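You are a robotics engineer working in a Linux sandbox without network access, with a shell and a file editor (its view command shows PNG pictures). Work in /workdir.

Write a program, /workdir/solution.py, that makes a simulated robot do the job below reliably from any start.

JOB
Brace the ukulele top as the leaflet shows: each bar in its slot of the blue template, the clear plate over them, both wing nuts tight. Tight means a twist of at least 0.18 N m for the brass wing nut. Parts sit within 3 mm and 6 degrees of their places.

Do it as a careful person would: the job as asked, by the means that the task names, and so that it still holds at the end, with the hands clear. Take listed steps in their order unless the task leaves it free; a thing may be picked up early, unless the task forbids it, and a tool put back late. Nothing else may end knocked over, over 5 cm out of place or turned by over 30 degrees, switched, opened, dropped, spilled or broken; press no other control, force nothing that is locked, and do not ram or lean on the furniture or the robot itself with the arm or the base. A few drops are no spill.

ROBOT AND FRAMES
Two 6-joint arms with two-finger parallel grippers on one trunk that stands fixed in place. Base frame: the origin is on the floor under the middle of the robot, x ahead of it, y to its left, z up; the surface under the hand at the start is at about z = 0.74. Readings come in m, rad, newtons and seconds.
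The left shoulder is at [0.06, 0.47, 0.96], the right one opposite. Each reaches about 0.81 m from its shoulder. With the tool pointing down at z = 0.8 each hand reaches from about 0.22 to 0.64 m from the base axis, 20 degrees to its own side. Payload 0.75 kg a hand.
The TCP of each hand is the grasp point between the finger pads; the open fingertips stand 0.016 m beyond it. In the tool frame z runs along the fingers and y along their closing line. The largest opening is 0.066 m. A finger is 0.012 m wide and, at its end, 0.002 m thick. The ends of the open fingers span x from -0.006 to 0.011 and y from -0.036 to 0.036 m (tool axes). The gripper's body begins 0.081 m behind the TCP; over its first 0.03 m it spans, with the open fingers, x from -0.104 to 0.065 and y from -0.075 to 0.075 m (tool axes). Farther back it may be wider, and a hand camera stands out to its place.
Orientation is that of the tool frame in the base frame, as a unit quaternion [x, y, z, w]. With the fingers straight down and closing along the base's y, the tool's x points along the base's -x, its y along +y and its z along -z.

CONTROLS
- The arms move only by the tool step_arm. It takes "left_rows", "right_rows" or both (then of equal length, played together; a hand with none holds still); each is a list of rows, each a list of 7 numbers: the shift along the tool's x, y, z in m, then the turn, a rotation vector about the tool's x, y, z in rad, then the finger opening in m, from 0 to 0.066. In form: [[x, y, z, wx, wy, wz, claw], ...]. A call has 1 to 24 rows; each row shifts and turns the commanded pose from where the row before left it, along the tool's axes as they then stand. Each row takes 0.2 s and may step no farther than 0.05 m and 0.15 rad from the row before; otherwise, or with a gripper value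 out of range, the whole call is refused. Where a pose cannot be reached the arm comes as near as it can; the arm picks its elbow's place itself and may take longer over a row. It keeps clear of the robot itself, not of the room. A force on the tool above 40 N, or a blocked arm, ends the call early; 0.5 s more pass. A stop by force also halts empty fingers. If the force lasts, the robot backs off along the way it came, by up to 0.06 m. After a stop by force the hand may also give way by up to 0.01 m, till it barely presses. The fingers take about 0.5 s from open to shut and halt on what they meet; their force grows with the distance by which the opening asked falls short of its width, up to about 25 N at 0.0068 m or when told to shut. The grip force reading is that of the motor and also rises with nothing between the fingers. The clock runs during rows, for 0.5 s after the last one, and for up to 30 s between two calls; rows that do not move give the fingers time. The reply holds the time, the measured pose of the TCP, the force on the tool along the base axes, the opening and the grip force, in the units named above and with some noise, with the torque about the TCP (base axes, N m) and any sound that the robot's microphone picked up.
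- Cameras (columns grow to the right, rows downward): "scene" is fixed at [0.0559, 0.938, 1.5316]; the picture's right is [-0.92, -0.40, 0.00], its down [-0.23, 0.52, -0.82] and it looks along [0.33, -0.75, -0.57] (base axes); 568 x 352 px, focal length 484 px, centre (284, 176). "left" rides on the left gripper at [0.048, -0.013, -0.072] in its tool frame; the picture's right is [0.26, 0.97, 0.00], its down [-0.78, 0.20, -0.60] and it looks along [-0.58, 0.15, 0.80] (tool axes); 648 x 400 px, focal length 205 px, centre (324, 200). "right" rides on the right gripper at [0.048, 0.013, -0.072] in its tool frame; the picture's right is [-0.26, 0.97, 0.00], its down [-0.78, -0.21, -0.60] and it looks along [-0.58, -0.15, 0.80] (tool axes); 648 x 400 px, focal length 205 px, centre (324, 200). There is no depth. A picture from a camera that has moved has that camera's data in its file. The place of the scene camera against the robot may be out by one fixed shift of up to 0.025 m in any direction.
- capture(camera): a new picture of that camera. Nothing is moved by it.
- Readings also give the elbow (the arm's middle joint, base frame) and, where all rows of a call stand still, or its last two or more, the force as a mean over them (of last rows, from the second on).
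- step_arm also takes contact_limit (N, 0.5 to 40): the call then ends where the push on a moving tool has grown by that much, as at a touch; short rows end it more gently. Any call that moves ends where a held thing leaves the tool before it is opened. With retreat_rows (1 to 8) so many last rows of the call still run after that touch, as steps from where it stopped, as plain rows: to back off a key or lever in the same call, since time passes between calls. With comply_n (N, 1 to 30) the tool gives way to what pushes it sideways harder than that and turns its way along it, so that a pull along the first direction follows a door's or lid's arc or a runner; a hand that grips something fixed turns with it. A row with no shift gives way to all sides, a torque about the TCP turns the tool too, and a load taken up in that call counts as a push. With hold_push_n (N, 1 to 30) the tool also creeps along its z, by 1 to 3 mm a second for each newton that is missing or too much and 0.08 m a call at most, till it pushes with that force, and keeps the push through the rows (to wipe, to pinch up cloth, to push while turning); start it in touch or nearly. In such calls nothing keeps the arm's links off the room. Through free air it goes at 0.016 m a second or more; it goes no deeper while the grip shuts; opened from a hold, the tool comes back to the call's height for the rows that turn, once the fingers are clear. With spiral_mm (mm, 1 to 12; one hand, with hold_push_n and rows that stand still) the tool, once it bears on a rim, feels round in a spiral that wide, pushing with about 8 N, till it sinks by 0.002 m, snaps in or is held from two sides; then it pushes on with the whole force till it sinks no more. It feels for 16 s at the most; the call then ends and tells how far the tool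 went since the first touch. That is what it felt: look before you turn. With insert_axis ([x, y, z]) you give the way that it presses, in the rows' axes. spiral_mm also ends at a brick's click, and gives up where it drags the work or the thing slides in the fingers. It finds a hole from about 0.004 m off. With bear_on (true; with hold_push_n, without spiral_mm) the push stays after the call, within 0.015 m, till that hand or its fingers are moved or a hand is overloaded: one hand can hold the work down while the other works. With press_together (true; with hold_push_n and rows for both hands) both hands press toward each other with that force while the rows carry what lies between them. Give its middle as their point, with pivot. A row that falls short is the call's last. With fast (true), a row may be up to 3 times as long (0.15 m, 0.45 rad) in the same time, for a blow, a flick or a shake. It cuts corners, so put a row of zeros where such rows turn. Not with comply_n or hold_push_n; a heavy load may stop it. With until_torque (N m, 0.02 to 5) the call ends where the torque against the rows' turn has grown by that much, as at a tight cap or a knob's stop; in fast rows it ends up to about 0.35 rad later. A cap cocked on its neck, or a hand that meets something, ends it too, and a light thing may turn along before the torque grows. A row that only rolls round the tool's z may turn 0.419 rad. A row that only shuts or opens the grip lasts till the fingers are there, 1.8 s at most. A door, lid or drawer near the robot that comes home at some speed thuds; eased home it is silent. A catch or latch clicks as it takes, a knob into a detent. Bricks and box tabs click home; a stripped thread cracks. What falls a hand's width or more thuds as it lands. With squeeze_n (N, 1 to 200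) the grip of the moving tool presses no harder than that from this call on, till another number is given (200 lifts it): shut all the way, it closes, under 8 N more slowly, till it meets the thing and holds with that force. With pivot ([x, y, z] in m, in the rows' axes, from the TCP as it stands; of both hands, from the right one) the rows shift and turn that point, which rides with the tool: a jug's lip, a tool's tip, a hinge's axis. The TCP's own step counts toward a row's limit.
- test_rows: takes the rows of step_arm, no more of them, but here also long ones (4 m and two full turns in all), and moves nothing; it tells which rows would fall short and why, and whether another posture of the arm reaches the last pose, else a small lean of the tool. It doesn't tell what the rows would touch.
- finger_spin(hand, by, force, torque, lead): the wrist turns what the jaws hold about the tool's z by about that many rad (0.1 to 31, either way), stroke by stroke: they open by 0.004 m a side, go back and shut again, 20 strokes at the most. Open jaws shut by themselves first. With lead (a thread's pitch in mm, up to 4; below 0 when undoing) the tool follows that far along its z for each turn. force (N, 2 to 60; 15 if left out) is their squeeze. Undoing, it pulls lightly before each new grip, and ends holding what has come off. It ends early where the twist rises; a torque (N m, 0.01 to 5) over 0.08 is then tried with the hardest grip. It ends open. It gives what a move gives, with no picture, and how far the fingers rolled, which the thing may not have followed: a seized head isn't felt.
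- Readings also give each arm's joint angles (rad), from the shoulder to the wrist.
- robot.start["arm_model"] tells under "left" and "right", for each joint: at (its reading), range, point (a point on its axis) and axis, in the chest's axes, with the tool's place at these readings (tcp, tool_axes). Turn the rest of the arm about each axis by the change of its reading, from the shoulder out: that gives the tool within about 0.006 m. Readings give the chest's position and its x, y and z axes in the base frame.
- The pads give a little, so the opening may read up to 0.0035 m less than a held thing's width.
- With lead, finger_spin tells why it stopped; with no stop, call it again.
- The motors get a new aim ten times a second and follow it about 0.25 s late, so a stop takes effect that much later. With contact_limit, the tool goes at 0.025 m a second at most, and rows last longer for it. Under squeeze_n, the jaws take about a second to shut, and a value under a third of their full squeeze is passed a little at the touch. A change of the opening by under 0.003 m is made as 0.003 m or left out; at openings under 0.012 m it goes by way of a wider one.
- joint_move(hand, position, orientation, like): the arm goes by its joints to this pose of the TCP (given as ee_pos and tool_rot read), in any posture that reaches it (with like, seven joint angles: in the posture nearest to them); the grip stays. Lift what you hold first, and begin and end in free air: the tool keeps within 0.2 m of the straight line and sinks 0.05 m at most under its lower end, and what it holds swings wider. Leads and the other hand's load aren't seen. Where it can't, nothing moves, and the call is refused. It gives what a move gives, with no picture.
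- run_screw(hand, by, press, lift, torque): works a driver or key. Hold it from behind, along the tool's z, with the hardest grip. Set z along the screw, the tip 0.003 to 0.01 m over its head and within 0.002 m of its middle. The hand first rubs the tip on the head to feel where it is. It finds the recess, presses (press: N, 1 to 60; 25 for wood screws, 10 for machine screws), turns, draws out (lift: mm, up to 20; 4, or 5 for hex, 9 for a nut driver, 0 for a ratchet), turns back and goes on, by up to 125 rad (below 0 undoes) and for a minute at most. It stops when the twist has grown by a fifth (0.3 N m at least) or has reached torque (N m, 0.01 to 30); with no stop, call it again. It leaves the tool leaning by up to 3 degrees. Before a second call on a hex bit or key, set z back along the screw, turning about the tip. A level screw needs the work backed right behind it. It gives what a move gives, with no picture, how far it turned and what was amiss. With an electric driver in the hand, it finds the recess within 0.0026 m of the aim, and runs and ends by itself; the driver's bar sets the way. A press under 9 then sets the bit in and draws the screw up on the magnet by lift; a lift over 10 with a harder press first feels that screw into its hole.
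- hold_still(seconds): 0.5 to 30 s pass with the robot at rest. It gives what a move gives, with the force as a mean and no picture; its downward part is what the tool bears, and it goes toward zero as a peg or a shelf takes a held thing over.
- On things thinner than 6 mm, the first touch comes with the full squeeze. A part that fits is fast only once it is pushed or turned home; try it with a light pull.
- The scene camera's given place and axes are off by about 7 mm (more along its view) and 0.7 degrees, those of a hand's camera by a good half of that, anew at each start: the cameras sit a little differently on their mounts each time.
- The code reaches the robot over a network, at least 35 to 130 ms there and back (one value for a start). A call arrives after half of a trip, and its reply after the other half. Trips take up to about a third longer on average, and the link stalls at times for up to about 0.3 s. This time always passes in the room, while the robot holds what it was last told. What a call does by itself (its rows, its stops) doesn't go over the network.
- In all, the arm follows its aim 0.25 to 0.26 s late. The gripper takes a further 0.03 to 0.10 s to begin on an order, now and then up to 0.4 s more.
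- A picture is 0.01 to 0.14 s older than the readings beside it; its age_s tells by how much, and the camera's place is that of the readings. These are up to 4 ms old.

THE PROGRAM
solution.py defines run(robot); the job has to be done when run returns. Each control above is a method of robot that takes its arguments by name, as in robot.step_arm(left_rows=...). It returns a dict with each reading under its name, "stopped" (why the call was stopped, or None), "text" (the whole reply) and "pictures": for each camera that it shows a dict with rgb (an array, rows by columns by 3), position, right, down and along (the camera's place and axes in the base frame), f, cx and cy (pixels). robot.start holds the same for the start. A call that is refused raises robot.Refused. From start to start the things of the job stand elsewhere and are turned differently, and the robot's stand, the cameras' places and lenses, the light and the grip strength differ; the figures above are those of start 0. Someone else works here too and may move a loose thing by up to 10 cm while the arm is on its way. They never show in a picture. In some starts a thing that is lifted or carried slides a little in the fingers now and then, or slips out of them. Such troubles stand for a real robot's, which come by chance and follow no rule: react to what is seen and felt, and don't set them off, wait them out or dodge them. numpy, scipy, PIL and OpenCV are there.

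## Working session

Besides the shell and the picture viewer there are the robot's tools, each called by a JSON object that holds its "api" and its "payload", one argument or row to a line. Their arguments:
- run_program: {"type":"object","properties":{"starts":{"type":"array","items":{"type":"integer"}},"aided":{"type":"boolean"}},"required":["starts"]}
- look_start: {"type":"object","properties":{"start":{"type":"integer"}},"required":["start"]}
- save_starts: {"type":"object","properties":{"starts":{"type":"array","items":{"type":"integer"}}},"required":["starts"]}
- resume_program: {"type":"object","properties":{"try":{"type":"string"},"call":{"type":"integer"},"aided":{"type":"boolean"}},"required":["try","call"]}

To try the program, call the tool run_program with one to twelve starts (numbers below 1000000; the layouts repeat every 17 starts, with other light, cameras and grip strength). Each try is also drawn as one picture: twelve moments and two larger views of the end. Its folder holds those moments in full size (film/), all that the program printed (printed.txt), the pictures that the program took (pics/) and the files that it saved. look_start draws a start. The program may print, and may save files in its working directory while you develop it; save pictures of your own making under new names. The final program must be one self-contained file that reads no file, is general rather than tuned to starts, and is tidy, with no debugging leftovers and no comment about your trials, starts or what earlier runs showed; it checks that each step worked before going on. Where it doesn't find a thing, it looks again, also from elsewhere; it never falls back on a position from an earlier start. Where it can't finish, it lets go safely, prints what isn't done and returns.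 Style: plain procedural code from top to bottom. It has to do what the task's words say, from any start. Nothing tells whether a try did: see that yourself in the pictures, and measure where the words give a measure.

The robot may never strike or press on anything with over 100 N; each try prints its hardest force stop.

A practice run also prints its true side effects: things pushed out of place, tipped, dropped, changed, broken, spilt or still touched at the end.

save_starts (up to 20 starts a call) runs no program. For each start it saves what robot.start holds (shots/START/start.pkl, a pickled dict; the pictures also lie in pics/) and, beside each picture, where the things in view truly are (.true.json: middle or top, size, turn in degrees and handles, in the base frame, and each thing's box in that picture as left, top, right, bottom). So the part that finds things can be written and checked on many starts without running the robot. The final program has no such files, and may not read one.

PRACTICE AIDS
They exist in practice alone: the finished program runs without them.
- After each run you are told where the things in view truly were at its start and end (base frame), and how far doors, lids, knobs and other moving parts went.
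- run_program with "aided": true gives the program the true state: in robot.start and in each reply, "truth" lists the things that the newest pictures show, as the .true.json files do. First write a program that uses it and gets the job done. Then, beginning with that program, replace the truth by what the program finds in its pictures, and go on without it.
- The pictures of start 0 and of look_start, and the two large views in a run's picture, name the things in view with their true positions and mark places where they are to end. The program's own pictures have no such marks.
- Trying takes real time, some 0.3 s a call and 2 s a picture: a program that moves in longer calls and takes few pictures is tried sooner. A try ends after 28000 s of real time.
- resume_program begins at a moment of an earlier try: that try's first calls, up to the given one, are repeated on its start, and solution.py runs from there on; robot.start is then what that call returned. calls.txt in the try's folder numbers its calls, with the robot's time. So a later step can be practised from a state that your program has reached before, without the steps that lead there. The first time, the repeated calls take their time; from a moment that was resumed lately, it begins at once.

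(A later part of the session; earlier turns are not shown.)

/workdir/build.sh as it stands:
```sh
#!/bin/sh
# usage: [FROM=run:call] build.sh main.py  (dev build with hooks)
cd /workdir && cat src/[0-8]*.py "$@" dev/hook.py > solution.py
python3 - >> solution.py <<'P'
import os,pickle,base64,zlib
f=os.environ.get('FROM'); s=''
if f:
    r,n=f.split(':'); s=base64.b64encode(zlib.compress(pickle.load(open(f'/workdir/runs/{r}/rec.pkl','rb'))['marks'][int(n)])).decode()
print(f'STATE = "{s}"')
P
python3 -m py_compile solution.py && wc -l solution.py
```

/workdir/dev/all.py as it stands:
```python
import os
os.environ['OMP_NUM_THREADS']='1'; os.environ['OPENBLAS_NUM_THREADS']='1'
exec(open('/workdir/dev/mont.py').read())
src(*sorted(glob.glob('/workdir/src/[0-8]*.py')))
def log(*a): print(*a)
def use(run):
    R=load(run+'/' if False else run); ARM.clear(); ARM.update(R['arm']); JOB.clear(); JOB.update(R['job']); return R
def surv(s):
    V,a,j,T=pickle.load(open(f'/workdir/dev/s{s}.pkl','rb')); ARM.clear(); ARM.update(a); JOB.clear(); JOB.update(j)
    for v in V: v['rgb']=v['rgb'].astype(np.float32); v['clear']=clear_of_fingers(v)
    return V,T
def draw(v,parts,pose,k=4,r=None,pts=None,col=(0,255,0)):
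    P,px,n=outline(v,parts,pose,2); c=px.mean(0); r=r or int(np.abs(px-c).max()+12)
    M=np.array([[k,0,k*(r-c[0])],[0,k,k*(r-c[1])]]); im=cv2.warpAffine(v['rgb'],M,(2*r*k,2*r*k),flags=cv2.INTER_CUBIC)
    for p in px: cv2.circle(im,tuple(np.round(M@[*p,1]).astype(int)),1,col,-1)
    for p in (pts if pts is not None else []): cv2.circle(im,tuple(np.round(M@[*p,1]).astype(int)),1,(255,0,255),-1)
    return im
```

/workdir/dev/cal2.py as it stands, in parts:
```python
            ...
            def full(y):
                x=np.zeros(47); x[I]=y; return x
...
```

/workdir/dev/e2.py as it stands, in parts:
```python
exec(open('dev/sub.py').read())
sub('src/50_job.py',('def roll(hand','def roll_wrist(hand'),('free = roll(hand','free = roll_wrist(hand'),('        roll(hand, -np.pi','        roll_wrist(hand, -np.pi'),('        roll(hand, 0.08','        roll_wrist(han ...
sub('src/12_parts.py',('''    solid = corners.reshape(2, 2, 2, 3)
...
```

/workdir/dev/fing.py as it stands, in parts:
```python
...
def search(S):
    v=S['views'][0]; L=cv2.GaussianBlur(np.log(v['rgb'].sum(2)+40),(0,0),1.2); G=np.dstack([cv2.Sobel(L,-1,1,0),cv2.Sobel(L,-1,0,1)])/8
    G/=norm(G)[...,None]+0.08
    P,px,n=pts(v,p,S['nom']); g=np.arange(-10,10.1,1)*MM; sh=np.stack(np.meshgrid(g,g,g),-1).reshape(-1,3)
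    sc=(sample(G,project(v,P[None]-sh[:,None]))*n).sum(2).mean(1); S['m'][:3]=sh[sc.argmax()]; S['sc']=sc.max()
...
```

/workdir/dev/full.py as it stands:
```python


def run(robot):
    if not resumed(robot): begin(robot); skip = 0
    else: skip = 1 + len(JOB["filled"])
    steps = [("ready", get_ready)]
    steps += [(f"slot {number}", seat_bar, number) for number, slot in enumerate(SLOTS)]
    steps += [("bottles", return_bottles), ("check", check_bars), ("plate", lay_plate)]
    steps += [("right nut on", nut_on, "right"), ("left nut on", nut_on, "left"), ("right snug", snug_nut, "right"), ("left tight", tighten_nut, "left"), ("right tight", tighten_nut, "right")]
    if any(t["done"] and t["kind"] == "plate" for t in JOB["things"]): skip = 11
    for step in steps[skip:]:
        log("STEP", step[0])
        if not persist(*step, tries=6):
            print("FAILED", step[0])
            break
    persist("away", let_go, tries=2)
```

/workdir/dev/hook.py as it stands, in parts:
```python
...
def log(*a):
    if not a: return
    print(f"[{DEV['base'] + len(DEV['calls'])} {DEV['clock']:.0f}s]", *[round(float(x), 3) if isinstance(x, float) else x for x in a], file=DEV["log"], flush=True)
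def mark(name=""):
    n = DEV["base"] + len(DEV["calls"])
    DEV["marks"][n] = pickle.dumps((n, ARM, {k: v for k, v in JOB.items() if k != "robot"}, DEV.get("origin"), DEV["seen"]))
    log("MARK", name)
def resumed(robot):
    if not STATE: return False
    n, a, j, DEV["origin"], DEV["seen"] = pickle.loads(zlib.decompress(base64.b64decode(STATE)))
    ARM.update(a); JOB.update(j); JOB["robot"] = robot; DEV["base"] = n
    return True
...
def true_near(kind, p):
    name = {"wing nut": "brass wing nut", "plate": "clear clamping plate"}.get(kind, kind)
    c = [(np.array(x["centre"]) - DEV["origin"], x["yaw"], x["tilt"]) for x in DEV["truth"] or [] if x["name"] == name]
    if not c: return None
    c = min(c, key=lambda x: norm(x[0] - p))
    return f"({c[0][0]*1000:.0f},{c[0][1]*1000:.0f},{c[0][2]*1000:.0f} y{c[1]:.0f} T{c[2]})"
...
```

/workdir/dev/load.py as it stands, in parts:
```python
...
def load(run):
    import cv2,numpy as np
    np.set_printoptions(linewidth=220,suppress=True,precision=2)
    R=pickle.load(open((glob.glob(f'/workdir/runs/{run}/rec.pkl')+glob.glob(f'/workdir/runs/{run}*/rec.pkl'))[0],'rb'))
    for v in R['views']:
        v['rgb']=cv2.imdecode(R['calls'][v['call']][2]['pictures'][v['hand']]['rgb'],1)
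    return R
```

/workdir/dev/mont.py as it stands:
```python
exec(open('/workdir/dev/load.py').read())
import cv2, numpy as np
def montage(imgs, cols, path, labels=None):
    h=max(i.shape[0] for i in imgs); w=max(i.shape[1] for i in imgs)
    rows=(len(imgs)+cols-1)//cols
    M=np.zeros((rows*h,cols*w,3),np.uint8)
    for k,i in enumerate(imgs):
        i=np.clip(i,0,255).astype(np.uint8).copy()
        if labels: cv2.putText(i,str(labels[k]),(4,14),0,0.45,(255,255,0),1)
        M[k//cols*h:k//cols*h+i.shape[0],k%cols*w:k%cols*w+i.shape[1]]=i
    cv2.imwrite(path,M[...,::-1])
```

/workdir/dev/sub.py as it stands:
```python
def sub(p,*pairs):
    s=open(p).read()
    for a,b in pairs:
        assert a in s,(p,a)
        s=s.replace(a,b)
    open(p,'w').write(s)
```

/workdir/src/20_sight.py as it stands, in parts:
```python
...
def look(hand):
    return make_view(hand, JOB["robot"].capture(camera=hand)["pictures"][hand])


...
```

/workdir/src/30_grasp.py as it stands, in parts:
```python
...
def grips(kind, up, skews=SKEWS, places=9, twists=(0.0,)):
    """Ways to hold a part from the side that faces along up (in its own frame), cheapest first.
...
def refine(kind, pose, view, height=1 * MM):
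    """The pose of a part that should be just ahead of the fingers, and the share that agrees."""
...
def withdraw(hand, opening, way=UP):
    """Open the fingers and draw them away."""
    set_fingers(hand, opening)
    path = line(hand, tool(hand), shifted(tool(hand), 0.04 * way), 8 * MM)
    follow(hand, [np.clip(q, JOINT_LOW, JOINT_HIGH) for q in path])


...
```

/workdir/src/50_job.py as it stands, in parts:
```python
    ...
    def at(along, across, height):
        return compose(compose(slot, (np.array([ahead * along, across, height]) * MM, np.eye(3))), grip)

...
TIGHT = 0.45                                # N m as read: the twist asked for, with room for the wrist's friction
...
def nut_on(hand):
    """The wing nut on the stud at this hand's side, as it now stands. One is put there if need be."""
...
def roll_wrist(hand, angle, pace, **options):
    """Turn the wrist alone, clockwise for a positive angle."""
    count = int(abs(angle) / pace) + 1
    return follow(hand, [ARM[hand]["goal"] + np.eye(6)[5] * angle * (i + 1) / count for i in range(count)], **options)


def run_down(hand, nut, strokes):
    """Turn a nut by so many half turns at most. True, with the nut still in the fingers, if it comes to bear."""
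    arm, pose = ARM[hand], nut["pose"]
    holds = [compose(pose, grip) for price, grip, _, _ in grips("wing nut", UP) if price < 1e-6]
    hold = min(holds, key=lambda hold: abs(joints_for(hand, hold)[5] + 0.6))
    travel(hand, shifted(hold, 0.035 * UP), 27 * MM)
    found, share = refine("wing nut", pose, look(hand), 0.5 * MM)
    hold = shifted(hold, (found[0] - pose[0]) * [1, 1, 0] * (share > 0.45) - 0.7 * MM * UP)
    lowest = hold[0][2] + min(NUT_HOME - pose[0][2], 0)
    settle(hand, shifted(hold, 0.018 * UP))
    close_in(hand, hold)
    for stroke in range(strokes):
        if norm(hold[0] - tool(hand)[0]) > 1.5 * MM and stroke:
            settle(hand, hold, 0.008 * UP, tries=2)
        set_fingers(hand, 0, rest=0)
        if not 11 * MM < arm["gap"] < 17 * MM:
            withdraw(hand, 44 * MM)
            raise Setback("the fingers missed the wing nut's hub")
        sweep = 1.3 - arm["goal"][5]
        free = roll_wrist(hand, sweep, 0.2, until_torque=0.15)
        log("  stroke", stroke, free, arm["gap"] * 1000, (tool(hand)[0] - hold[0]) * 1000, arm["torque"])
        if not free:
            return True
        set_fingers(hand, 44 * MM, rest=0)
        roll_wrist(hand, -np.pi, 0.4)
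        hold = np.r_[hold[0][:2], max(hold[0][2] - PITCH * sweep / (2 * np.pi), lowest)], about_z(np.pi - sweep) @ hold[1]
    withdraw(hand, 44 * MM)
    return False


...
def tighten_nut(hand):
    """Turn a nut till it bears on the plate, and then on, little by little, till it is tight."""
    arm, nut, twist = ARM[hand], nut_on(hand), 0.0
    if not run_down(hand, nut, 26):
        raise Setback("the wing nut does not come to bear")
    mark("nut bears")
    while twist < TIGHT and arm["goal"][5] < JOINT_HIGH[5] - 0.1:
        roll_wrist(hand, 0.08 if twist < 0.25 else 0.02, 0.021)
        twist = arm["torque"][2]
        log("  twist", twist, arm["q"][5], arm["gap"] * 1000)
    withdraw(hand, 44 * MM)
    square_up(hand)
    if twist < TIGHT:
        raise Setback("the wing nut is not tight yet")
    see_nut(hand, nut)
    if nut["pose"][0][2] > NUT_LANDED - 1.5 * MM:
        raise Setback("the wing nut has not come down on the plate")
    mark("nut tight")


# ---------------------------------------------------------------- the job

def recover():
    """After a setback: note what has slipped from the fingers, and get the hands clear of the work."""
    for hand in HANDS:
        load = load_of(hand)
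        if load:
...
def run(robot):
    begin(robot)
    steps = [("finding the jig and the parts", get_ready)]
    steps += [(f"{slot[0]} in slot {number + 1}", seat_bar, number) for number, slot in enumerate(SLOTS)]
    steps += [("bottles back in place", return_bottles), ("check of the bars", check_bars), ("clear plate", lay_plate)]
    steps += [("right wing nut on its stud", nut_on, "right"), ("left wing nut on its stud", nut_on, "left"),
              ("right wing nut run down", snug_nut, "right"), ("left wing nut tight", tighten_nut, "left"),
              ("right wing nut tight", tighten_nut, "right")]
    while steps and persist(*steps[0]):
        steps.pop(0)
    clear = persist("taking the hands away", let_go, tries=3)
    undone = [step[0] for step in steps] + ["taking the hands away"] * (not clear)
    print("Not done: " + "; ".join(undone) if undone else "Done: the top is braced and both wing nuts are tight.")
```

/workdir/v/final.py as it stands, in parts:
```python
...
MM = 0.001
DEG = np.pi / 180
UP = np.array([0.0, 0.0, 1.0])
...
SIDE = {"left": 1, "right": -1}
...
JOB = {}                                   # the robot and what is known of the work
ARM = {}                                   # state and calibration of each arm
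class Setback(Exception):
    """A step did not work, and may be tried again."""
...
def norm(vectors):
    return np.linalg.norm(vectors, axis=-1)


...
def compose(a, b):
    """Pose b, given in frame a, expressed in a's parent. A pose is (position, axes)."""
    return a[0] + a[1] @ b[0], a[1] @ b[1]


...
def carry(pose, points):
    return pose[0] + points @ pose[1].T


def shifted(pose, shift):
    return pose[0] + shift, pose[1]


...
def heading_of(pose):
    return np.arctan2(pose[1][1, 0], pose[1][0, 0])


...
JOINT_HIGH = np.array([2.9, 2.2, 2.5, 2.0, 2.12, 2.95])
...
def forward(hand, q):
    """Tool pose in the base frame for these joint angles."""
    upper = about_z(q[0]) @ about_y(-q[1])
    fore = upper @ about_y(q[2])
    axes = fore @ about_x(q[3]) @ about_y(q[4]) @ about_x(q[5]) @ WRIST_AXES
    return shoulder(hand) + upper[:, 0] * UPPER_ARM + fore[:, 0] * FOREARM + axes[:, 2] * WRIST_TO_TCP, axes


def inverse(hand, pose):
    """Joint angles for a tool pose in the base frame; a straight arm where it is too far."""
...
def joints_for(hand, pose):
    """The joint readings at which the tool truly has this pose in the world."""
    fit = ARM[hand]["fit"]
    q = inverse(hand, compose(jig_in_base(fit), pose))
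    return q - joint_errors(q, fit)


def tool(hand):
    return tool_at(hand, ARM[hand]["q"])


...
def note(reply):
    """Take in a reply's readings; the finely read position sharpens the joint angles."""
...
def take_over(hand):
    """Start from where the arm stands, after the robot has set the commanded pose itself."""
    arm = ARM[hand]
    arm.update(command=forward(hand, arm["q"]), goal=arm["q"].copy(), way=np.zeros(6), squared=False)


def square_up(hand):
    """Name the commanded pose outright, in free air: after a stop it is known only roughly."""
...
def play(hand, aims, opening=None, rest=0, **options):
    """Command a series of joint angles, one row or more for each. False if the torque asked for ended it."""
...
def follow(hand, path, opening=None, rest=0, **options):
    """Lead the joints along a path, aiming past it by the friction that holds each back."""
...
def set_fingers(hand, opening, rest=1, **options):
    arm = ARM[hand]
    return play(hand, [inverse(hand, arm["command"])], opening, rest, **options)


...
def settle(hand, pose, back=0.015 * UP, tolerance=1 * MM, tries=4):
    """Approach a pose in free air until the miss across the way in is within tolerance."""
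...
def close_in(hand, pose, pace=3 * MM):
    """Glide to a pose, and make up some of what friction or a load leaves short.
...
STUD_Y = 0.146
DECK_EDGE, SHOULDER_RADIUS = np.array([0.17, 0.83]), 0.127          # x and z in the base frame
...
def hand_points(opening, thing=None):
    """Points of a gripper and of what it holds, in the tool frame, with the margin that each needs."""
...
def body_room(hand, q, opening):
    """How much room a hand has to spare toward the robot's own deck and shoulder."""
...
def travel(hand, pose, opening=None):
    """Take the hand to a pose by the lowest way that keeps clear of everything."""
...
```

```bash
cd /workdir; cat > dev/exp_nut.py <<'E'


def report(hand, tag, picture):
    arm = ARM[hand]
    yaw = ""
    if picture:
        look(hand)
        yaw = true_near("wing nut", np.array([0, SIDE[hand] * STUD_Y, 0.06])), true_near("bracing jig", np.zeros(3))
    log(tag, "q5", np.degrees(arm["q"][5]), "T", arm["torque"], "F", arm["force"].round(), "gap", arm["gap"] * 1000, "z", tool(hand)[0][2] * 1000, yaw)


def raw(hand, row, opening=0.0):
    note(JOB["robot"].step_arm(**{hand + "_rows": [[*row, opening]]}))


def run(robot):
    resumed(robot)
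    hand = "left"
    report(hand, "start", True)
    for i in range(70):
        raw(hand, [0, 0, 0, 0, 0, 0.04 if ARM[hand]["torque"][2] < 0.4 else 0.02])
        report(hand, "raw", i % 4 == 3 or ARM[hand]["torque"][2] > 0.5)
        if ARM[hand]["torque"][2] > 0.85:
            break
E
FROM=026_start76:659 ./build.sh dev/exp_nut.py; tail -3 runs/026_start76/calls.txt; sed -n '657,661p' runs/026_start76/calls.txt | cut -c1-150
```

```text
2315 solution.py
815 1668.6 s step_arm
816 1670.2 s step_arm
817 1671.0 s joint_move
657 1411.0 s step_arm
658 1412.0 s step_arm
659 1415.3 s step_arm
660 1416.7 s step_arm
661 1418.1 s step_arm
```

{"api": "resume_program", "payload": {
  "try": "026_start76",
  "call": 659,
  "aided": true
}}

```text
start 76: the program ran to its end; ended at 1461 s after 88 calls; force stops 0; side effects: br nut1 is still touched; picture: runs/027_start76/film.png
truly, at the start (base frame, m): long cross bar middle [0.568, 0.173, 0.753], turned -90.0 degrees; short cross bar middle [0.523, 0.173, 0.753], turned -90.0 degrees; long brace middle [0.494, 0.158, 0.753], turned 87.0 degrees; long brace middle [0.442, 0.188, 0.753], turned 79.0 degrees; long brace middle [0.388, 0.173, 0.753], turned -90.0 degrees; short brace middle [0.284, 0.223, 0.753], turned -163.0 degrees; short brace middle [0.343, 0.175, 0.753], turned 162.0 degrees; clear clamping plate middle [0.538, -0.065, 0.76], turned -90.0 degrees; brass wing nut middle [0.374, -0.275, 0.755], turned -136.0 degrees; brass wing nut middle [0.272, -0.315, 0.75], turned 68.0 degrees; fretboard oil bottle middle [0.408, 0.275, 0.78], turned -90.0 degrees; fret wax bottle middle [0.333, 0.275, 0.766], turned -90.0 degrees; string cleaner bottle middle [0.478, 0.275, 0.782],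 turned -90.0 degrees; guitar polish bottle middle [0.553, 0.275, 0.79], turned -90.0 degrees; bracing jig middle [0.363, -0.065, 0.777], turned -90.0 degrees; green job board middle [0.423, -0.035, 0.743], turned -90.0 degrees
truly, at the end (base frame, m): long cross bar middle [0.361, -0.157, 0.776], turned -1.0 degrees; short cross bar middle [0.363, -0.082, 0.776], turned -1.0 degrees; long brace middle [0.331, -0.021, 0.776], turned 100.0 degrees; long brace middle [0.393, -0.022, 0.776], turned 80.0 degrees; short brace middle [0.336, 0.041, 0.776], turned 20.0 degrees; short brace middle [0.39, 0.041, 0.776], turned -20.0 degrees; clear clamping plate middle [0.363, -0.064, 0.795], turned -90.0 degrees; brass wing nut middle [0.361, -0.21, 0.799], turned -13.0 degrees; brass wing nut middle [0.364, 0.082, 0.798], turned 141.0 degrees; green job board middle [0.423, -0.035, 0.743], turned -90.0 degrees; bracing jig middle [0.363, -0.065, 0.777], turned -90.0 degrees; fret wax bottle middle [0.333, 0.275, 0.766], turned -90.0 degrees; fretboard oil bottle middle [0.408, 0.275, 0.78], turned -90.0 degrees; string cleaner bottle middle [0.478, 0.275, 0.782], turned -90.0 degrees; guitar polish bottle middle [0.553, 0.275, 0.79], turned -90.0 degrees; wooden care kit middle [0.398, -0.45, 0.755], turned -90.0 degrees
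```

```bash
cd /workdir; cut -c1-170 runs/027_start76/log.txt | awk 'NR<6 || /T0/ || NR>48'
```

```text
[660 0s] start q5 -55.921 T [-0.18 -0.09 -0.11] F [-4.  4. -1.] gap 12.9 z 67.979 ('(0,146,58 y-155 T0)', '(-1,0,37 y-90 T0)')
[661 1416s] raw q5 -55.978 T [0.16 0.14 0.13] F [ 2. -4.  4.] gap 12.9 z 67.936 
[662 1417s] raw q5 -54.316 T [0.15 0.17 0.21] F [ 1. -3.  2.] gap 12.9 z 67.903 
[663 1418s] raw q5 -52.311 T [0.13 0.18 0.27] F [-0. -1.  1.] gap 12.9 z 67.893 
[665 1418s] raw q5 -49.504 T [ 0.15 -0.09  0.22] F [ 2.  0. -0.] gap 12.9 z 67.938 ('(0,146,58 y-158 T0)', '(-1,0,37 y-90 T0)')
[670 1422s] raw q5 -41.081 T [0.04 0.2  0.34] F [ 1. -2.  3.] gap 12.9 z 67.935 ('(0,146,58 y-166 T0)', '(-1,0,37 y-90 T0)')
[675 1425s] raw q5 -32.315 T [0.21 0.15 0.39] F [ 2. -2.  1.] gap 12.9 z 67.935 ('(0,146,58 y-174 T0)', '(-1,0,37 y-90 T0)')
[680 1428s] raw q5 -25.611 T [-0.04  0.04  0.42] F [-3.  3. -2.] gap 12.9 z 67.929 ('(0,146,58 y180 T0)', '(-1,0,37 y-90 T0)')
[685 1432s] raw q5 -21.199 T [0.16 0.18 0.43] F [ 2. -2.  3.] gap 12.9 z 67.927 ('(0,146,58 y175 T0)', '(-1,0,37 y-90 T0)')
[690 1435s] raw q5 -16.788 T [0.11 0.18 0.47] F [ 1. -2.  1.] gap 12.9 z 67.954 ('(0,146,58 y171 T0)', '(-1,0,37 y-90 T0)')
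[693 1436s] raw q5 -14.381 T [0.23 0.01 0.51] F [-0. -3.  1.] gap 12.9 z 67.955 ('(0,146,58 y169 T0)', '(0,0,37 y-90 T0)')
[696 1438s] raw q5 -12.376 T [-0.03 -0.16  0.56] F [-2.  0. -1.] gap 12.9 z 67.954 ('(0,146,58 y168 T0)', '(0,0,37 y-90 T0)')
[699 1440s] raw q5 -10.485 T [-0.09 -0.12  0.59] F [-2. -1. -0.] gap 12.9 z 67.943 ('(0,146,58 y166 T0)', '(0,0,37 y-90 T0)')
[701 1441s] raw q5 -9.397 T [-0.09 -0.21  0.57] F [-2.  2. -4.] gap 12.9 z 67.943 ('(0,146,58 y165 T0)', '(0,0,37 y-90 T0)')
[703 1442s] raw q5 -8.193 T [0.33 0.16 0.54] F [ 1. -2. -0.] gap 12.9 z 67.942 ('(0,146,58 y164 T0)', '(0,0,37 y-90 T0)')
[705 1442s] raw q5 -7.105 T [0.26 0.17 0.52] F [ 3. -6.  3.] gap 12.9 z 67.817 ('(0,146,58 y163 T0)', '(0,0,37 y-90 T0)')
[707 1444s] raw q5 -5.787 T [0.33 0.25 0.54] F [ 2. -3.  3.] gap 12.9 z 67.817 ('(0,146,58 y161 T0)', '(0,0,37 y-90 T0)')
[709 1444s] raw q5 -4.985 T [ 0.07 -0.27  0.62] F [-2.  0. -2.] gap 12.9 z 67.9 ('(0,146,58 y161 T0)', '(0,0,37 y-90 T0)')
[711 1445s] raw q5 -3.724 T [0.31 0.22 0.59] F [-0. -2.  0.] gap 12.9 z 67.817 ('(0,146,58 y159 T0)', '(0,0,37 y-90 T0)')
[713 1446s] raw q5 -2.693 T [-0.02 -0.24  0.65] F [-4.  3. -2.] gap 12.9 z 67.943 ('(1,146,58 y158 T0)', '(0,0,37 y-90 T0)')
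[715 1447s] raw q5 -1.604 T [0.32 0.24 0.62] F [ 1. -2.  1.] gap 12.9 z 67.953 ('(1,146,58 y157 T0)', '(0,0,37 y-90 T0)')
[717 1448s] raw q5 -0.573 T [0.32 0.32 0.64] F [ 2. -4.  3.] gap 12.9 z 67.815 ('(1,146,58 y156 T0)', '(0,0,37 y-90 T0)')
[719 1449s] raw q5 0.516 T [ 0.26 -0.04  0.61] F [-2.  2. -4.] gap 13.3 z 67.932 ('(1,146,58 y156 T0)', '(0,0,37 y-90 T0)')
[721 1450s] raw q5 1.719 T [0.35 0.28 0.65] F [ 5. -8.  4.] gap 13.3 z 67.817 ('(1,146,58 y154 T0)', '(0,0,37 y-90 T0)')
[723 1450s] raw q5 2.406 T [ 0.   -0.27  0.71] F [-0. -0. -1.] gap 13.3 z 67.899 ('(1,146,58 y154 T0)', '(0,0,37 y-90 T0)')
[725 1451s] raw q5 3.782 T [-0.02 -0.56  0.61] F [-5.  4. -4.] gap 13.3 z 67.942 ('(1,146,58 y152 T0)', '(0,0,37 y-90 T0)')
[727 1452s] raw q5 4.927 T [0.38 0.28 0.69] F [ 4. -6.  5.] gap 13.3 z 67.689 ('(1,146,58 y151 T0)', '(0,0,37 y-90 T0)')
[729 1453s] raw q5 5.672 T [0.07 0.06 0.69] F [-0. -2.  0.] gap 13.3 z 67.773 ('(1,146,58 y151 T0)', '(0,0,37 y-90 T0)')
[731 1454s] raw q5 6.875 T [ 0.08 -0.19  0.76] F [-0. -2. -0.] gap 13.3 z 67.771 ('(1,146,58 y149 T0)', '(0,0,37 y-90 T0)')
[733 1455s] raw q5 8.193 T [0.41 0.27 0.68] F [-1. -1.  0.] gap 13.3 z 67.816 ('(1,146,58 y148 T0)', '(0,0,37 y-90 T0)')
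[735 1456s] raw q5 8.995 T [0.43 0.23 0.7 ] F [ 4. -7.  5.] gap 13.3 z 67.689 ('(1,146,58 y148 T0)', '(0,0,37 y-90 T0)')
[737 1457s] raw q5 10.027 T [ 0.08 -0.18  0.73] F [-0. -1. -0.] gap 13.3 z 67.773 ('(1,146,58 y147 T0)', '(0,0,37 y-90 T0)')
[739 1458s] raw q5 11.001 T [ 0.04 -0.3   0.79] F [-1. -1. -0.] gap 13.3 z 67.772 ('(1,146,58 y146 T0)', '(0,0,37 y-90 T0)')
[741 1458s] raw q5 12.605 T [ 0.33 -0.33  0.75] F [-1. -1. -1.] gap 13.3 z 67.772 ('(1,146,58 y144 T0)', '(0,0,37 y-90 T0)')
[743 1459s] raw q5 13.522 T [ 0.08 -0.17  0.8 ] F [-1. -1. -1.] gap 13.3 z 67.783 ('(1,146,58 y143 T0)', '(0,0,37 y-90 T0)')
[745 1460s] raw q5 14.725 T [0.09 0.05 0.79] F [-1. -0.  0.] gap 13.3 z 67.782 ('(1,147,58 y142 T0)', '(0,0,37 y-90 T0)')
[747 1461s] raw q5 15.527 T [-0.07 -0.41  0.88] F [-4.  3. -2.] gap 13.3 z 67.782 ('(1,147,58 y141 T0)', '(0,0,37 y-90 T0)')
[747 1461s] MARK end
[747 1461s] real time 182.82 cpu 2.911 MB 119.3
```

```bash
cd /workdir; cat > dev/exp_nut.py <<'E'


def report(hand, tag, picture):
    arm = ARM[hand]
    yaw = ""
    if picture:
        look(hand)
        yaw = true_near("wing nut", np.array([0, SIDE[hand] * STUD_Y, 0.06])), true_near("bracing jig", np.zeros(3))
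    log(tag, "q5", np.degrees(arm["q"][5]), "T", arm["torque"], "F", arm["force"].round(), "gap", arm["gap"] * 1000, "z", tool(hand)[0][2] * 1000, yaw)


def raw(hand, row, opening=0.0):
    note(JOB["robot"].step_arm(**{hand + "_rows": [[*row, opening]]}))


def regrip(hand):
    nut = nut_on(hand)
    pose = nut["pose"]
    holds = [compose(pose, grip) for price, grip, _, _ in grips("wing nut", UP) if price < 1e-6]
    hold = min(holds, key=lambda hold: abs(joints_for(hand, hold)[5] + 0.6))
    travel(hand, shifted(hold, 0.035 * UP), 27 * MM)
    found, share = refine("wing nut", pose, look(hand), 0.5 * MM)
    hold = shifted(hold, (found[0] - pose[0]) * [1, 1, 0] * (share > 0.45) - 0.7 * MM * UP)
    settle(hand, shifted(hold, 0.018 * UP))
    close_in(hand, hold)
    set_fingers(hand, 0, rest=0)


def slow(hand, limit, count=45):
    for i in range(count):
        raw(hand, [0, 0, 0, 0, 0, 0.06 if ARM[hand]["torque"][2] < 0.25 else 0.03])
        report(hand, "slow", i % 3 == 2)
        if ARM[hand]["torque"][2] > limit:
            break
    report(hand, "end", True)
    raw(hand, [0, 0, 0, 0, 0, -0.05])
    take_over(hand)
    withdraw(hand, 44 * MM)
    square_up(hand)


def run(robot):
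    resumed(robot)
    hand = "left"
    arm, twist = ARM[hand], 0
    while twist < TIGHT:
        roll_wrist(hand, 0.08 if twist < 0.25 else 0.02, 0.021)
        twist = arm["torque"][2]
    report(hand, "pulled", True)
    roll_wrist(hand, -0.05, 0.03)
    withdraw(hand, 44 * MM)
    square_up(hand)
    for hand in ("left", "right", "left", "right"):
        regrip(hand)
        report(hand, "regripped " + hand, True)
        slow(hand, 0.5)
E
FROM=026_start76:659 ./build.sh dev/exp_nut.py
```

```text
2347 solution.py
```

{"api": "resume_program", "payload": {
  "try": "026_start76",
  "call": 659,
  "aided": true
}}

```text
start 76: the program ran to its end; ended at 1620 s after 197 calls; force stops 0; side effects: none; picture: runs/028_start76/film.png
truly, at the start (base frame, m): long cross bar middle [0.568, 0.173, 0.753], turned -90.0 degrees; short cross bar middle [0.523, 0.173, 0.753], turned -90.0 degrees; long brace middle [0.494, 0.158, 0.753], turned 87.0 degrees; long brace middle [0.442, 0.188, 0.753], turned 79.0 degrees; long brace middle [0.388, 0.173, 0.753], turned -90.0 degrees; short brace middle [0.284, 0.223, 0.753], turned -163.0 degrees; short brace middle [0.343, 0.175, 0.753], turned 162.0 degrees; clear clamping plate middle [0.538, -0.065, 0.76], turned -90.0 degrees; brass wing nut middle [0.374, -0.275, 0.755], turned -136.0 degrees; brass wing nut middle [0.272, -0.315, 0.75], turned 68.0 degrees; fretboard oil bottle middle [0.408, 0.275, 0.78], turned -90.0 degrees; fret wax bottle middle [0.333, 0.275, 0.766], turned -90.0 degrees; string cleaner bottle middle [0.478, 0.275, 0.782], turned -90.0 degrees; guitar polish bottle middle [0.553, 0.275, 0.79], turned -90.0 degrees; bracing jig middle [0.363, -0.065, 0.777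], turned -90.0 degrees; green job board middle [0.423, -0.035, 0.743], turned -90.0 degrees
truly, at the end (base frame, m): long cross bar middle [0.361, -0.155, 0.776], turned -1.0 degrees; short cross bar middle [0.364, -0.081, 0.776], turned -1.0 degrees; long brace middle [0.333, -0.02, 0.776], turned 99.0 degrees; long brace middle [0.395, -0.022, 0.776], turned 79.0 degrees; short brace middle [0.338, 0.042, 0.776], turned 19.0 degrees; short brace middle [0.392, 0.042, 0.776], turned -20.0 degrees; clear clamping plate middle [0.364, -0.063, 0.795], turned -91.0 degrees; brass wing nut middle [0.361, -0.209, 0.799], turned -60.0 degrees; brass wing nut middle [0.366, 0.083, 0.798], turned 168.0 degrees; bracing jig middle [0.364, -0.063, 0.777], turned -91.0 degrees; green job board middle [0.423, -0.035, 0.743], turned -90.0 degrees; black foam pad middle [0.474, 0.521, 0.851]; wooden care kit middle [0.398, -0.45, 0.755], turned -90.0 degrees; fret wax bottle middle [0.333, 0.275, 0.766], turned -90.0 degrees; fretboard oil bottle middle [0.408, 0.275, 0.78], turned -90.0 degrees; string cleaner bottle middle [0.478, 0.275, 0.782], turned -90.0 degrees
```

```bash
cd /workdir; grep -E "T0|T1|TEXT|Error" runs/028_start76/log.txt | grep -v -E "refine|nut seen" | cut -c1-150
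```

```text
[675 1429s] pulled q5 -31.914 T [0.22 0.23 0.46] F [-1.  1. -7.] gap 12.9 z 72.61 ('(3,146,63 y-175 T1)', '(1,0,39 y-91 T1)')
[692 1454s] regripped left q5 -57.582 T [-0.28 -0.02 -0.01] F [-1. -0.  5.] gap 13.6 z 66.716 ('(3,147,58 y-175 T0)', '(1,1,37 y-91 T0)')
[696 1456s] slow q5 -48.186 T [-0.14 -0.13  0.05] F [-1.  1.  1.] gap 13.6 z 66.706 ('(3,147,58 y-175 T0)', '(1,1,37 y-91 T0)')
[700 1458s] slow q5 -37.586 T [0.16 0.05 0.01] F [ 6. -7.  6.] gap 12.9 z 66.457 ('(3,147,58 y-175 T0)', '(1,1,37 y-91 T0)')
[704 1461s] slow q5 -31.112 T [-0.1   0.07  0.38] F [-2.  1.  4.] gap 12.9 z 66.735 ('(3,147,58 y-176 T0)', '(1,1,37 y-91 T0)')
[708 1463s] slow q5 -26.184 T [-0.21  0.06  0.46] F [-2.  1.  3.] gap 12.9 z 66.65 ('(3,147,58 y-180 T0)', '(1,1,37 y-91 T0)')
[712 1466s] slow q5 -21.314 T [-0.07 -0.29  0.39] F [-2.  2.  2.] gap 12.9 z 66.733 ('(3,147,58 y176 T0)', '(1,1,37 y-91 T0)')
[716 1468s] slow q5 -16.272 T [-0.05 -0.3   0.46] F [-3.  2.  3.] gap 12.9 z 66.719 ('(4,147,58 y171 T0)', '(1,1,37 y-91 T0)')
[718 1469s] end q5 -15.126 T [-0.03  0.22  0.53] F [-0. -1.  5.] gap 12.9 z 66.719 ('(4,147,58 y170 T0)', '(1,1,37 y-91 T0)')
[736 1503s] regripped right q5 52.827 T [-0.06 -0.14  0.05] F [-0. -1.  5.] gap 13.6 z 69.576 ('(-1,-145,59 y-14 T0)', '(1,1,37 y-91 T0)')
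[740 1505s] slow q5 62.395 T [-0.18  0.09  0.11] F [2. 3. 4.] gap 13.6 z 69.244 ('(-1,-145,59 y-15 T0)', '(1,1,37 y-91 T0)')
[744 1508s] slow q5 72.88 T [0.04 0.06 0.07] F [1. 0. 4.] gap 12.9 z 69.08 ('(-1,-145,59 y-15 T0)', '(1,1,37 y-91 T0)')
[748 1510s] slow q5 82.506 T [-0.06  0.2   0.13] F [2. 2. 6.] gap 12.9 z 69.164 ('(-1,-145,59 y-20 T0)', '(1,1,37 y-91 T0)')
[752 1513s] slow q5 90.585 T [ 0.06 -0.28  0.3 ] F [ 1. -0. -0.] gap 12.9 z 69.162 ('(-1,-145,59 y-28 T0)', '(1,1,37 y-91 T0)')
[756 1515s] slow q5 97.002 T [-0.07 -0.22  0.33] F [-0. -2.  2.] gap 12.9 z 69.106 ('(-1,-145,59 y-34 T0)', '(1,1,37 y-91 T0)')
[760 1518s] slow q5 104.106 T [ 0.03 -0.26  0.37] F [-0. -2.  1.] gap 12.9 z 69.116 ('(-2,-145,59 y-40 T0)', '(1,1,37 y-91 T0)')
[764 1520s] slow q5 108.805 T [ 0.06 -0.05  0.36] F [ 2. -0.  5.] gap 12.9 z 68.983 ('(-2,-145,59 y-44 T0)', '(1,1,37 y-91 T0)')
[768 1522s] slow q5 113.789 T [ 0.07 -0.29  0.44] F [-1. -1.  1.] gap 12.9 z 68.974 ('(-2,-145,59 y-49 T0)', '(1,1,37 y-91 T0)')
[772 1525s] slow q5 119.118 T [-0.05  0.08  0.39] F [3. 0. 5.] gap 12.9 z 68.908 ('(-2,-145,59 y-54 T0)', '(1,1,37 y-91 T0)')
[776 1527s] slow q5 123.301 T [ 0.12 -0.17  0.51] F [0. 0. 2.] gap 12.9 z 68.908 ('(-2,-145,59 y-57 T0)', '(1,1,37 y-91 T0)')
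[777 1527s] end q5 123.301 T [ 0.12 -0.17  0.51] F [0. 0. 2.] gap 12.9 z 68.908 ('(-2,-145,59 y-57 T0)', '(1,1,37 y-91 T0)')
[796 1563s] regripped left q5 -41.883 T [0.04 0.18 0.04] F [ 1. -2.  6.] gap 13.6 z 67.871 ('(4,148,58 y170 T0)', '(1,2,37 y-91 T0)')
[800 1565s] slow q5 -31.799 T [0.11 0.1  0.07] F [ 3. -5.  5.] gap 13.6 z 67.419 ('(4,148,58 y170 T0)', '(1,2,37 y-91 T0)')
[804 1568s] slow q5 -21.887 T [-0.24 -0.15  0.07] F [-3.  1.  1.] gap 12.9 z 67.297 ('(4,148,58 y170 T0)', '(1,2,37 y-91 T0)')
[808 1570s] slow q5 -14.496 T [0.18 0.04 0.25] F [ 4. -5.  5.] gap 12.9 z 67.131 ('(4,148,58 y169 T0)', '(1,2,37 y-91 T0)')
[812 1572s] slow q5 -10.027 T [-0.1  -0.2   0.34] F [-2.  0.  1.] gap 13.3 z 66.975 ('(4,148,58 y169 T0)', '(1,2,37 y-91 T0)')
[816 1575s] slow q5 -5.672 T [0.29 0.02 0.51] F [ 2. -5.  2.] gap 13.6 z 66.987 ('(3,148,58 y168 T0)', '(1,2,37 y-91 T0)')
[817 1575s] end q5 -5.672 T [0.29 0.02 0.51] F [ 2. -5.  2.] gap 13.6 z 66.987 ('(3,148,58 y168 T0)', '(1,2,37 y-91 T0)')
[833 1603s] regripped right q5 -83.423 T [-0.09  0.26 -0.08] F [2. 1. 9.] gap 13.6 z 71.191 ('(-2,-144,59 y-58 T0)', '(1,2,37 y-91 T0)')
[837 1606s] slow q5 -74.026 T [-0.08 -0.05  0.15] F [-1. -1.  6.] gap 13.6 z 70.721 ('(-2,-144,59 y-58 T0)', '(1,2,37 y-91 T0)')
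[841 1608s] slow q5 -63.484 T [ 0.13 -0.1   0.02] F [-1. -1.  2.] gap 12.9 z 70.705 ('(-2,-144,59 y-58 T0)', '(1,2,37 y-91 T0)')
[845 1610s] slow q5 -55.119 T [-0.14  0.04  0.42] F [2. 1. 2.] gap 12.9 z 70.705 ('(-2,-144,59 y-58 T0)', '(1,2,37 y-91 T0)')
[849 1613s] slow q5 -50.592 T [-0.23  0.09  0.4 ] F [4. 2. 5.] gap 13.6 z 70.862 ('(-2,-144,59 y-59 T0)', '(1,2,37 y-91 T0)')
[852 1615s] end q5 -47.384 T [-0.27  0.19  0.51] F [4. 3. 5.] gap 13.6 z 70.778 ('(-2,-144,59 y-60 T0)', '(1,2,37 y-91 T0)')
```

```bash
cd /workdir; cat > dev/e3.py <<'E'
exec(open('dev/sub.py').read())
sub('src/50_job.py',
('''def run_down(hand, nut, strokes):''','''def wind_wrist(hand, angle):
    """Turn the commanded wrist angle alone, so that the hand neither lifts nor presses what it twists."""
    play(hand, [inverse(hand, ARM[hand]["command"]) + np.eye(6)[5] * angle])
    return ARM[hand]["torque"][2]


def run_down(hand, nut, strokes):'''),
('''    """Turn a nut till it bears on the plate, and then on, little by little, till it is tight."""
    arm, nut, twist = ARM[hand], nut_on(hand), 0.0
''','''    """Turn a nut till it bears on the plate, and then on, little by little, till it is tight.
    Returns the angle between its wings as they stood before and after."""
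    nut, twist = nut_on(hand), 0.0
    before = heading_of(nut["pose"])
'''),
('''    while twist < TIGHT and arm["goal"][5] < JOINT_HIGH[5] - 0.1:
        roll_wrist(hand, 0.08 if twist < 0.25 else 0.02, 0.021)
        twist = arm["torque"][2]
        log("  twist", twist, arm["q"][5], arm["gap"] * 1000)
    withdraw(hand, 44 * MM)
''','''    while twist < TIGHT and ARM[hand]["q"][5] < JOINT_HIGH[5] - 0.2:
        twist = wind_wrist(hand, 0.04 if twist < 0.3 else 0.02)
        log("  twist", twist, ARM[hand]["q"][5], ARM[hand]["gap"] * 1000, ARM[hand]["force"])
    wind_wrist(hand, -0.06)
    withdraw(hand, 44 * MM)
'''),
('''    mark("nut tight")
''','''    mark("nut tight")
    return abs((heading_of(nut["pose"]) - before + np.pi / 2) % np.pi - np.pi / 2)


def confirm_nut(hand):
    """Try a tightened nut with a new grip: it must take the twist without turning much."""
    if tighten_nut(hand) > 25 * DEG:
        raise Setback("the wing nut had slackened")
'''),
('''              ("right wing nut tight", tighten_nut, "right")]''','''              ("right wing nut tight", tighten_nut, "right"),
              ("left wing nut tried again", confirm_nut, "left"), ("right wing nut tried again", confirm_nut, "right")]'''))
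sub('dev/full.py',('("right tight", tighten_nut, "right")]','("right tight", tighten_nut, "right"), ("left tight 2", confirm_nut, "left"), ("right tight 2", confirm_nut, "right")]'))
E
python3 dev/e3.py
grep -l test_rows dev/*.py; grep -h -o "the arm would meet[^)]*" runs/*/log.txt | wc -l; grep -l test_rows runs/*/calls.txt | head
```

```text
dev/exp10.py
dev/exp11.py
48
runs/018_start10/calls.txt
runs/018_start3/calls.txt
runs/019_start3/calls.txt
```

```bash
cd /workdir; cat dev/exp11.py; ls runs/018_start10 runs/019_start3; python3 - <<'E'
import pickle
R=pickle.load(open('runs/019_start3/rec.pkl','rb'))
c=[c for c in R['calls'] if c[0]=='test_rows']
print(len(c)); 
for x in c[:200:50]: print({k:len(v) for k,v in x[1].items()}, x[2]['text'][:700], list(x[2].keys()))
E
```

```text
def run(robot):
    begin(robot)
    rng = np.random.default_rng(int(abs(robot.start["right_ee_pos"][1]) * 1e6))
    for hand in HANDS:
        square_up(hand)
    out = []
    t0 = time.time()
    for hand in HANDS:
        home = np.array([0.36, 0.40 * SIDE[hand], 0.88]), DOWN
        note(robot.joint_move(hand=hand, position=home[0].tolist(), orientation=[0.0, 1.0, 0.0, 0.0]))
        q0 = inverse(hand, home)
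        robot.step_arm(**{hand + '_rows': [[0,0,0,0,0,0,0.025]] * 3})
        n = 0
        while n < 260:
            p = np.array([rng.uniform(0.15, 0.25), SIDE[hand] * rng.uniform(0.3, 0.55), rng.uniform(0.745, 0.80) if rng.random() < 0.5 else rng.uniform(0.8, 0.92)])
            a = rng.uniform(0, 6.3)
            axes = turn(np.array([np.cos(a), np.sin(a), 0]) * rng.uniform(0, 0.8)) @ about_z(rng.uniform(0, 6.3)) @ DOWN
            q = inverse(hand, (p, axes))
            if not within_limits(q): continue
            n += 1
            gap = 0.025
            rows, poses, cur = [], [], home
            for share in np.r_[np.linspace(0, 0.7, 7)[1:], np.linspace(0.7, 1, 19)[1:]]:
                qq = q0 + share * (q - q0)
                end = forward(hand, qq)
                rows.append([*map(float, cur[1].T @ (end[0] - cur[0])), *map(float, turn_of(cur[1].T @ end[1])), gap]); cur = end; poses.append(qq)
            try:
                r = robot.r.test_rows(**{hand + "_rows": rows})
                out.append((hand, gap, np.array(poses), r["text"]))
            except robot.Refused as e:
                out.append((hand, gap, np.array(poses), "REFUSED " + str(e)))
            if time.time() - t0 > 250 * (1 + (hand == "right")): break
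        square_up(hand)
    pickle.dump(out, open("probe.pkl", "wb"))
    print(len(out), time.time() - t0)
runs/018_start10:
calls.txt
film
film.png
log.txt
pics
printed.txt
probe.pkl
rec.pkl
solution.py

runs/019_start3:
calls.txt
film
film.png
log.txt
pics
printed.txt
probe.pkl
rec.pkl
solution.py
0
```

```bash
cd /workdir; cat > dev/t62.py <<'E'
exec(open('/workdir/dev/all.py').read())
import re
np.set_printoptions(precision=2,suppress=True,linewidth=200)
def load(run):
    D=[]
    for hand,gap,poses,text in pickle.load(open(f'/workdir/runs/{run}/probe.pkl','rb')):
        bad=[(int(a),b) for a,b in re.findall(r'row (\d+): ([^;)]*)',text)]
        D.append((hand,gap,poses,bad,text))
    return D
if __name__=='__main__':
  for run in sys.argv[1:]:
    D=load(run); print(run,len(D)); 
    from collections import Counter
    print(Counter(tuple(sorted({b for _,b in d[3]})) for d in D))
    print([d[4][:500] for d in D if d[3]][:2])
    rooms=np.array([(body_room(h,p[b[0][0]-1],g),body_room(h,p[b[0][0]-2],g)) for h,g,p,b,t in D if b and 'body' in b[0][1]])*1000
    print('first bad room pct',np.percentile(rooms[:,0],[0,10,50,90,97,100]),'last good',np.percentile(rooms[:,1],[0,10,50,90,97,100]))
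E
python3 dev/t62.py 019_start3 018_start10; grep -n "y\b" dev/exp10.py | head -5; sed -n 1,40p dev/exp10.py | grep uniform
```

```text
019_start3 520
Counter({(): 355, ("the arm would meet the robot's body",): 165})
["left hand would fall short: row 24 (row 24: the arm would meet the robot's body; short by 0.003 m and 0.017 rad; no clear posture reaches the last pose from here)", "left hand would fall short: row 12, 13, 14, 15, 16, 17, 18, 19, 20, 21, 22, 23, 24 (row 12: the arm would meet the robot's body; short by 0.005 m and 0.052 rad; no clear posture reaches the last pose from here)"]
first bad room pct [-77.03 -31.88 -12.44  -4.64  -3.11   0.1 ] last good [-74.37 -28.61  -8.7   -1.14   3.68  25.54]
018_start10 520
Counter({(): 357, ("the arm would meet the robot's body",): 163})
["left hand would fall short: row 14, 15, 16, 17, 18, 19, 20, 21, 22, 23, 24 (row 14: the arm would meet the robot's body; short by 0.005 m and 0.035 rad; no clear posture reaches the last pose from here)", "left hand would fall short: row 6, 7, 8, 9, 10, 11, 12, 13, 14, 15, 16, 17, 18, 19, 20, 21, 22, 23, 24 (row 6: the arm would meet the robot's body; short by 0.014 m and 0.105 rad; no clear posture reaches the last pose from here)"]
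first bad room pct [-36.74 -18.    -5.68   9.9   13.27  15.46] last good [-33.69 -17.7   -0.78  15.64  26.42  35.81]
11:        home = np.array([0.36, 0.25 * SIDE[hand], 0.95]), DOWN
16:            p = np.array([rng.uniform(0.15, 0.34), SIDE[hand] * rng.uniform(-0.15, 0.52), rng.uniform(0.745, 0.80) if rng.random() < 0.6 else rng.uniform(0.8, 1.0)])
18:            axes = turn(np.array([np.cos(a), np.sin(a), 0]) * rng.uniform(0, 1.15)) @ about_z(rng.uniform(0, 6.3)) @ DOWN
28:            try:
30:                out.append((hand, gap, np.array(poses), r["text"]))
            p = np.array([rng.uniform(0.15, 0.34), SIDE[hand] * rng.uniform(-0.15, 0.52), rng.uniform(0.745, 0.80) if rng.random() < 0.6 else rng.uniform(0.8, 1.0)])
            a = rng.uniform(0, 6.3)
            axes = turn(np.array([np.cos(a), np.sin(a), 0]) * rng.uniform(0, 1.15)) @ about_z(rng.uniform(0, 6.3)) @ DOWN
```

```bash
cd /workdir; cat > dev/t63.py <<'E'
__name__='x'
exec(open('/workdir/dev/t62.py').read())
D=load('018_start10')
rows=[]
for h,g,p,b,t in D:
    if b and 'body' in b[0][1]:
        q=p[b[0][0]-1]; r=body_room(h,q,g)
        if r>0:
            pose=forward(h,q); pts=hand_points(g)[0]; at=carry(pose,pts)
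            d=norm(np.maximum(at[:,::2]-DECK_EDGE,0)); i=d.argmin()
            m=[1,SIDE[h],1]
            rows.append((round(r*1000),round(g*1000),(pose[0]*1000*m).round(),pose[1][:,2]*m,pose[1][:,0]*m,(pts[i]*1000).round(),(at[i]*1000*m).round(),round(d[i]*1000),re.search(r'by ([\d.]+) m',t).group(1)))
for r in sorted(rows,key=lambda r:-r[0])[:32]: print(*r)
print(len(rows))
E
python3 dev/t63.py
```

```text
15 20 [226. -29. 802.] [-0.12 -0.38 -0.92] [ 0.08 -0.92  0.37] [-21.  36. -40.] [194.   4. 836.] 24 0.006
15 20 [232. -55. 782.] [-0.11  0.   -0.99] [-0.36  0.93  0.04] [ 27.  36. -46.] [194. -43. 833.] 24 0.007
14 20 [212.  63. 844.] [ 0.17 -0.19 -0.97] [-0.54 -0.84  0.08] [13. 20. -3.] [188.  63. 843.] 23 0.004
14 20 [213. 317. 772.] [-0.56  0.58 -0.58] [-0.36 -0.81 -0.46] [  8. -12.  16.] [193. 319. 767.] 23 0.005
13 20 [211. 289. 774.] [-0.68 -0.31 -0.67] [ 0.26 -0.95  0.17] [-2. 12. 16.] [192. 285. 772.] 22 0.004
13 20 [216. 438. 802.] [-0.45  0.48 -0.75] [-0.23 -0.88 -0.43] [ 8. 12. 16.] [196. 438. 792.] 26 0.003
13 20 [220. -12. 804.] [-0.2   0.2  -0.96] [-0.42  0.87  0.27] [ 18. -28. -21.] [192. -14. 832.] 22 0.006
13 20 [221. 201. 813.] [-0.05 -0.2  -0.98] [ 0.73  0.66 -0.17] [-18.  32. -31.] [188. 218. 843.] 22 0.004
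13 20 [220. 112. 811.] [-0.18  0.26 -0.95] [-0.42 -0.89 -0.17] [ 18. -28. -21.] [192. 100. 836.] 22 0.003
12 20 [212. 368. 821.] [-0.36  0.5  -0.79] [-0.52 -0.81 -0.28] [13. 20. -3.] [191. 362. 831.] 21 0.005
12 20 [209.  13. 832.] [-0.47 -0.64 -0.6 ] [ 0.04  0.66 -0.75] [ -2. -12.  16.] [191.   6. 827.] 21 0.014
12 20 [230. 298. 778.] [-0.09  0.22 -0.97] [0.17 0.97 0.2 ] [-21. -36. -40.] [195. 274. 818.] 25 0.007
12 20 [248. 236. 808.] [ 0.32 -0.12 -0.94] [-0.04  0.99 -0.14] [ 31.  36. -52.] [196. 270. 841.] 28 0.005
11 20 [211. 259. 762.] [-0.75 -0.11 -0.66] [-0.13  0.99 -0.03] [  8. -12.  16.] [190. 264. 760.] 20 0.005
11 20 [214.  26. 807.] [-0.3  -0.12 -0.94] [-0.54 -0.8   0.27] [ 18. -28. -21.] [189.  30. 837.] 20 0.007
10 20 [206.  43. 760.] [-0.46 -0.13 -0.88] [ 0.66  0.61 -0.44] [-21. -36. -40.] [189.  64. 811.] 19 0.007
10 20 [213. 301. 826.] [-0.    0.17 -0.99] [0.54 0.83 0.14] [-11. -24. -12.] [187. 302. 838.] 19 0.008
10 20 [242. 348. 799.] [ 0.21  0.21 -0.95] [0.04 0.97 0.23] [-24.  36. -52.] [195. 316. 836.] 25 0.007
10 20 [206.  69. 809.] [-0.42  0.19 -0.89] [ 0.69  0.7  -0.18] [-11.  24. -12.] [189.  75. 831.] 19 0.005
9 20 [219. 304. 796.] [-0.17  0.1  -0.98] [-0.64 -0.77  0.03] [ 21.  32. -31.] [187. 305. 833.] 18 0.005
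8 20 [205. 269. 839.] [ 0.26  0.38 -0.89] [ 0.94 -0.32  0.14] [-15. -28. -21.] [180. 242. 844.] 17 0.002
8 20 [219. -36. 808.] [-0.01  0.17 -0.99] [-0.78 -0.62 -0.1 ] [ 21. -32. -31.] [183. -29. 841.] 17 0.003
7 20 [202. 237. 842.] [-0.01  0.49 -0.87] [-0.14  0.86  0.48] [ -8. -20.  -3.] [183. 226. 839.] 16 0.015
7 20 [206. 216. 781.] [-0.55 -0.23 -0.8 ] [-0.72 -0.34  0.6 ] [ 8. 12. 16.] [186. 221. 774.] 16 0.003
7 20 [211.  52. 800.] [-0.27  0.02 -0.96] [-0.68 -0.72  0.17] [ 18. -28. -21.] [186.  58. 829.] 16 0.006
6 20 [236.  57. 791.] [-0.    0.46 -0.89] [0.1  0.88 0.46] [-26. -64. -81.] [170.   2. 854.] 24 0.005
6 20 [219.  30. 867.] [ 0.83 -0.09 -0.55] [0.23 0.96 0.18] [-26. -64. -81.] [114.  30. 854.] 24 0.009
5 20 [ 213. -141.  804.] [-0.18 -0.3  -0.94] [-0.61  0.78 -0.13] [ 18. -28. -21.] [ 184. -136.  831.] 14 0.011
5 20 [210. 463. 798.] [-0.62  0.42 -0.66] [0.42 0.89 0.18] [ -2. -12.  16.] [192. 470. 795.] 22 0.004
4 20 [215.  21. 807.] [-0.01  0.33 -0.94] [-0.92  0.37  0.14] [ 23. -36. -40.] [180. -15. 837.] 13 0.007
4 20 [208. 362. 796.] [-0.25 -0.05 -0.97] [-0.78  0.6   0.17] [ 21. -32. -31.] [182. 351. 835.] 13 0.005
3 20 [202. 193. 838.] [-0.5  -0.46 -0.73] [-0.43 -0.6   0.67] [ 8. 12. 16.] [182. 188. 833.] 12 0.011
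37
```

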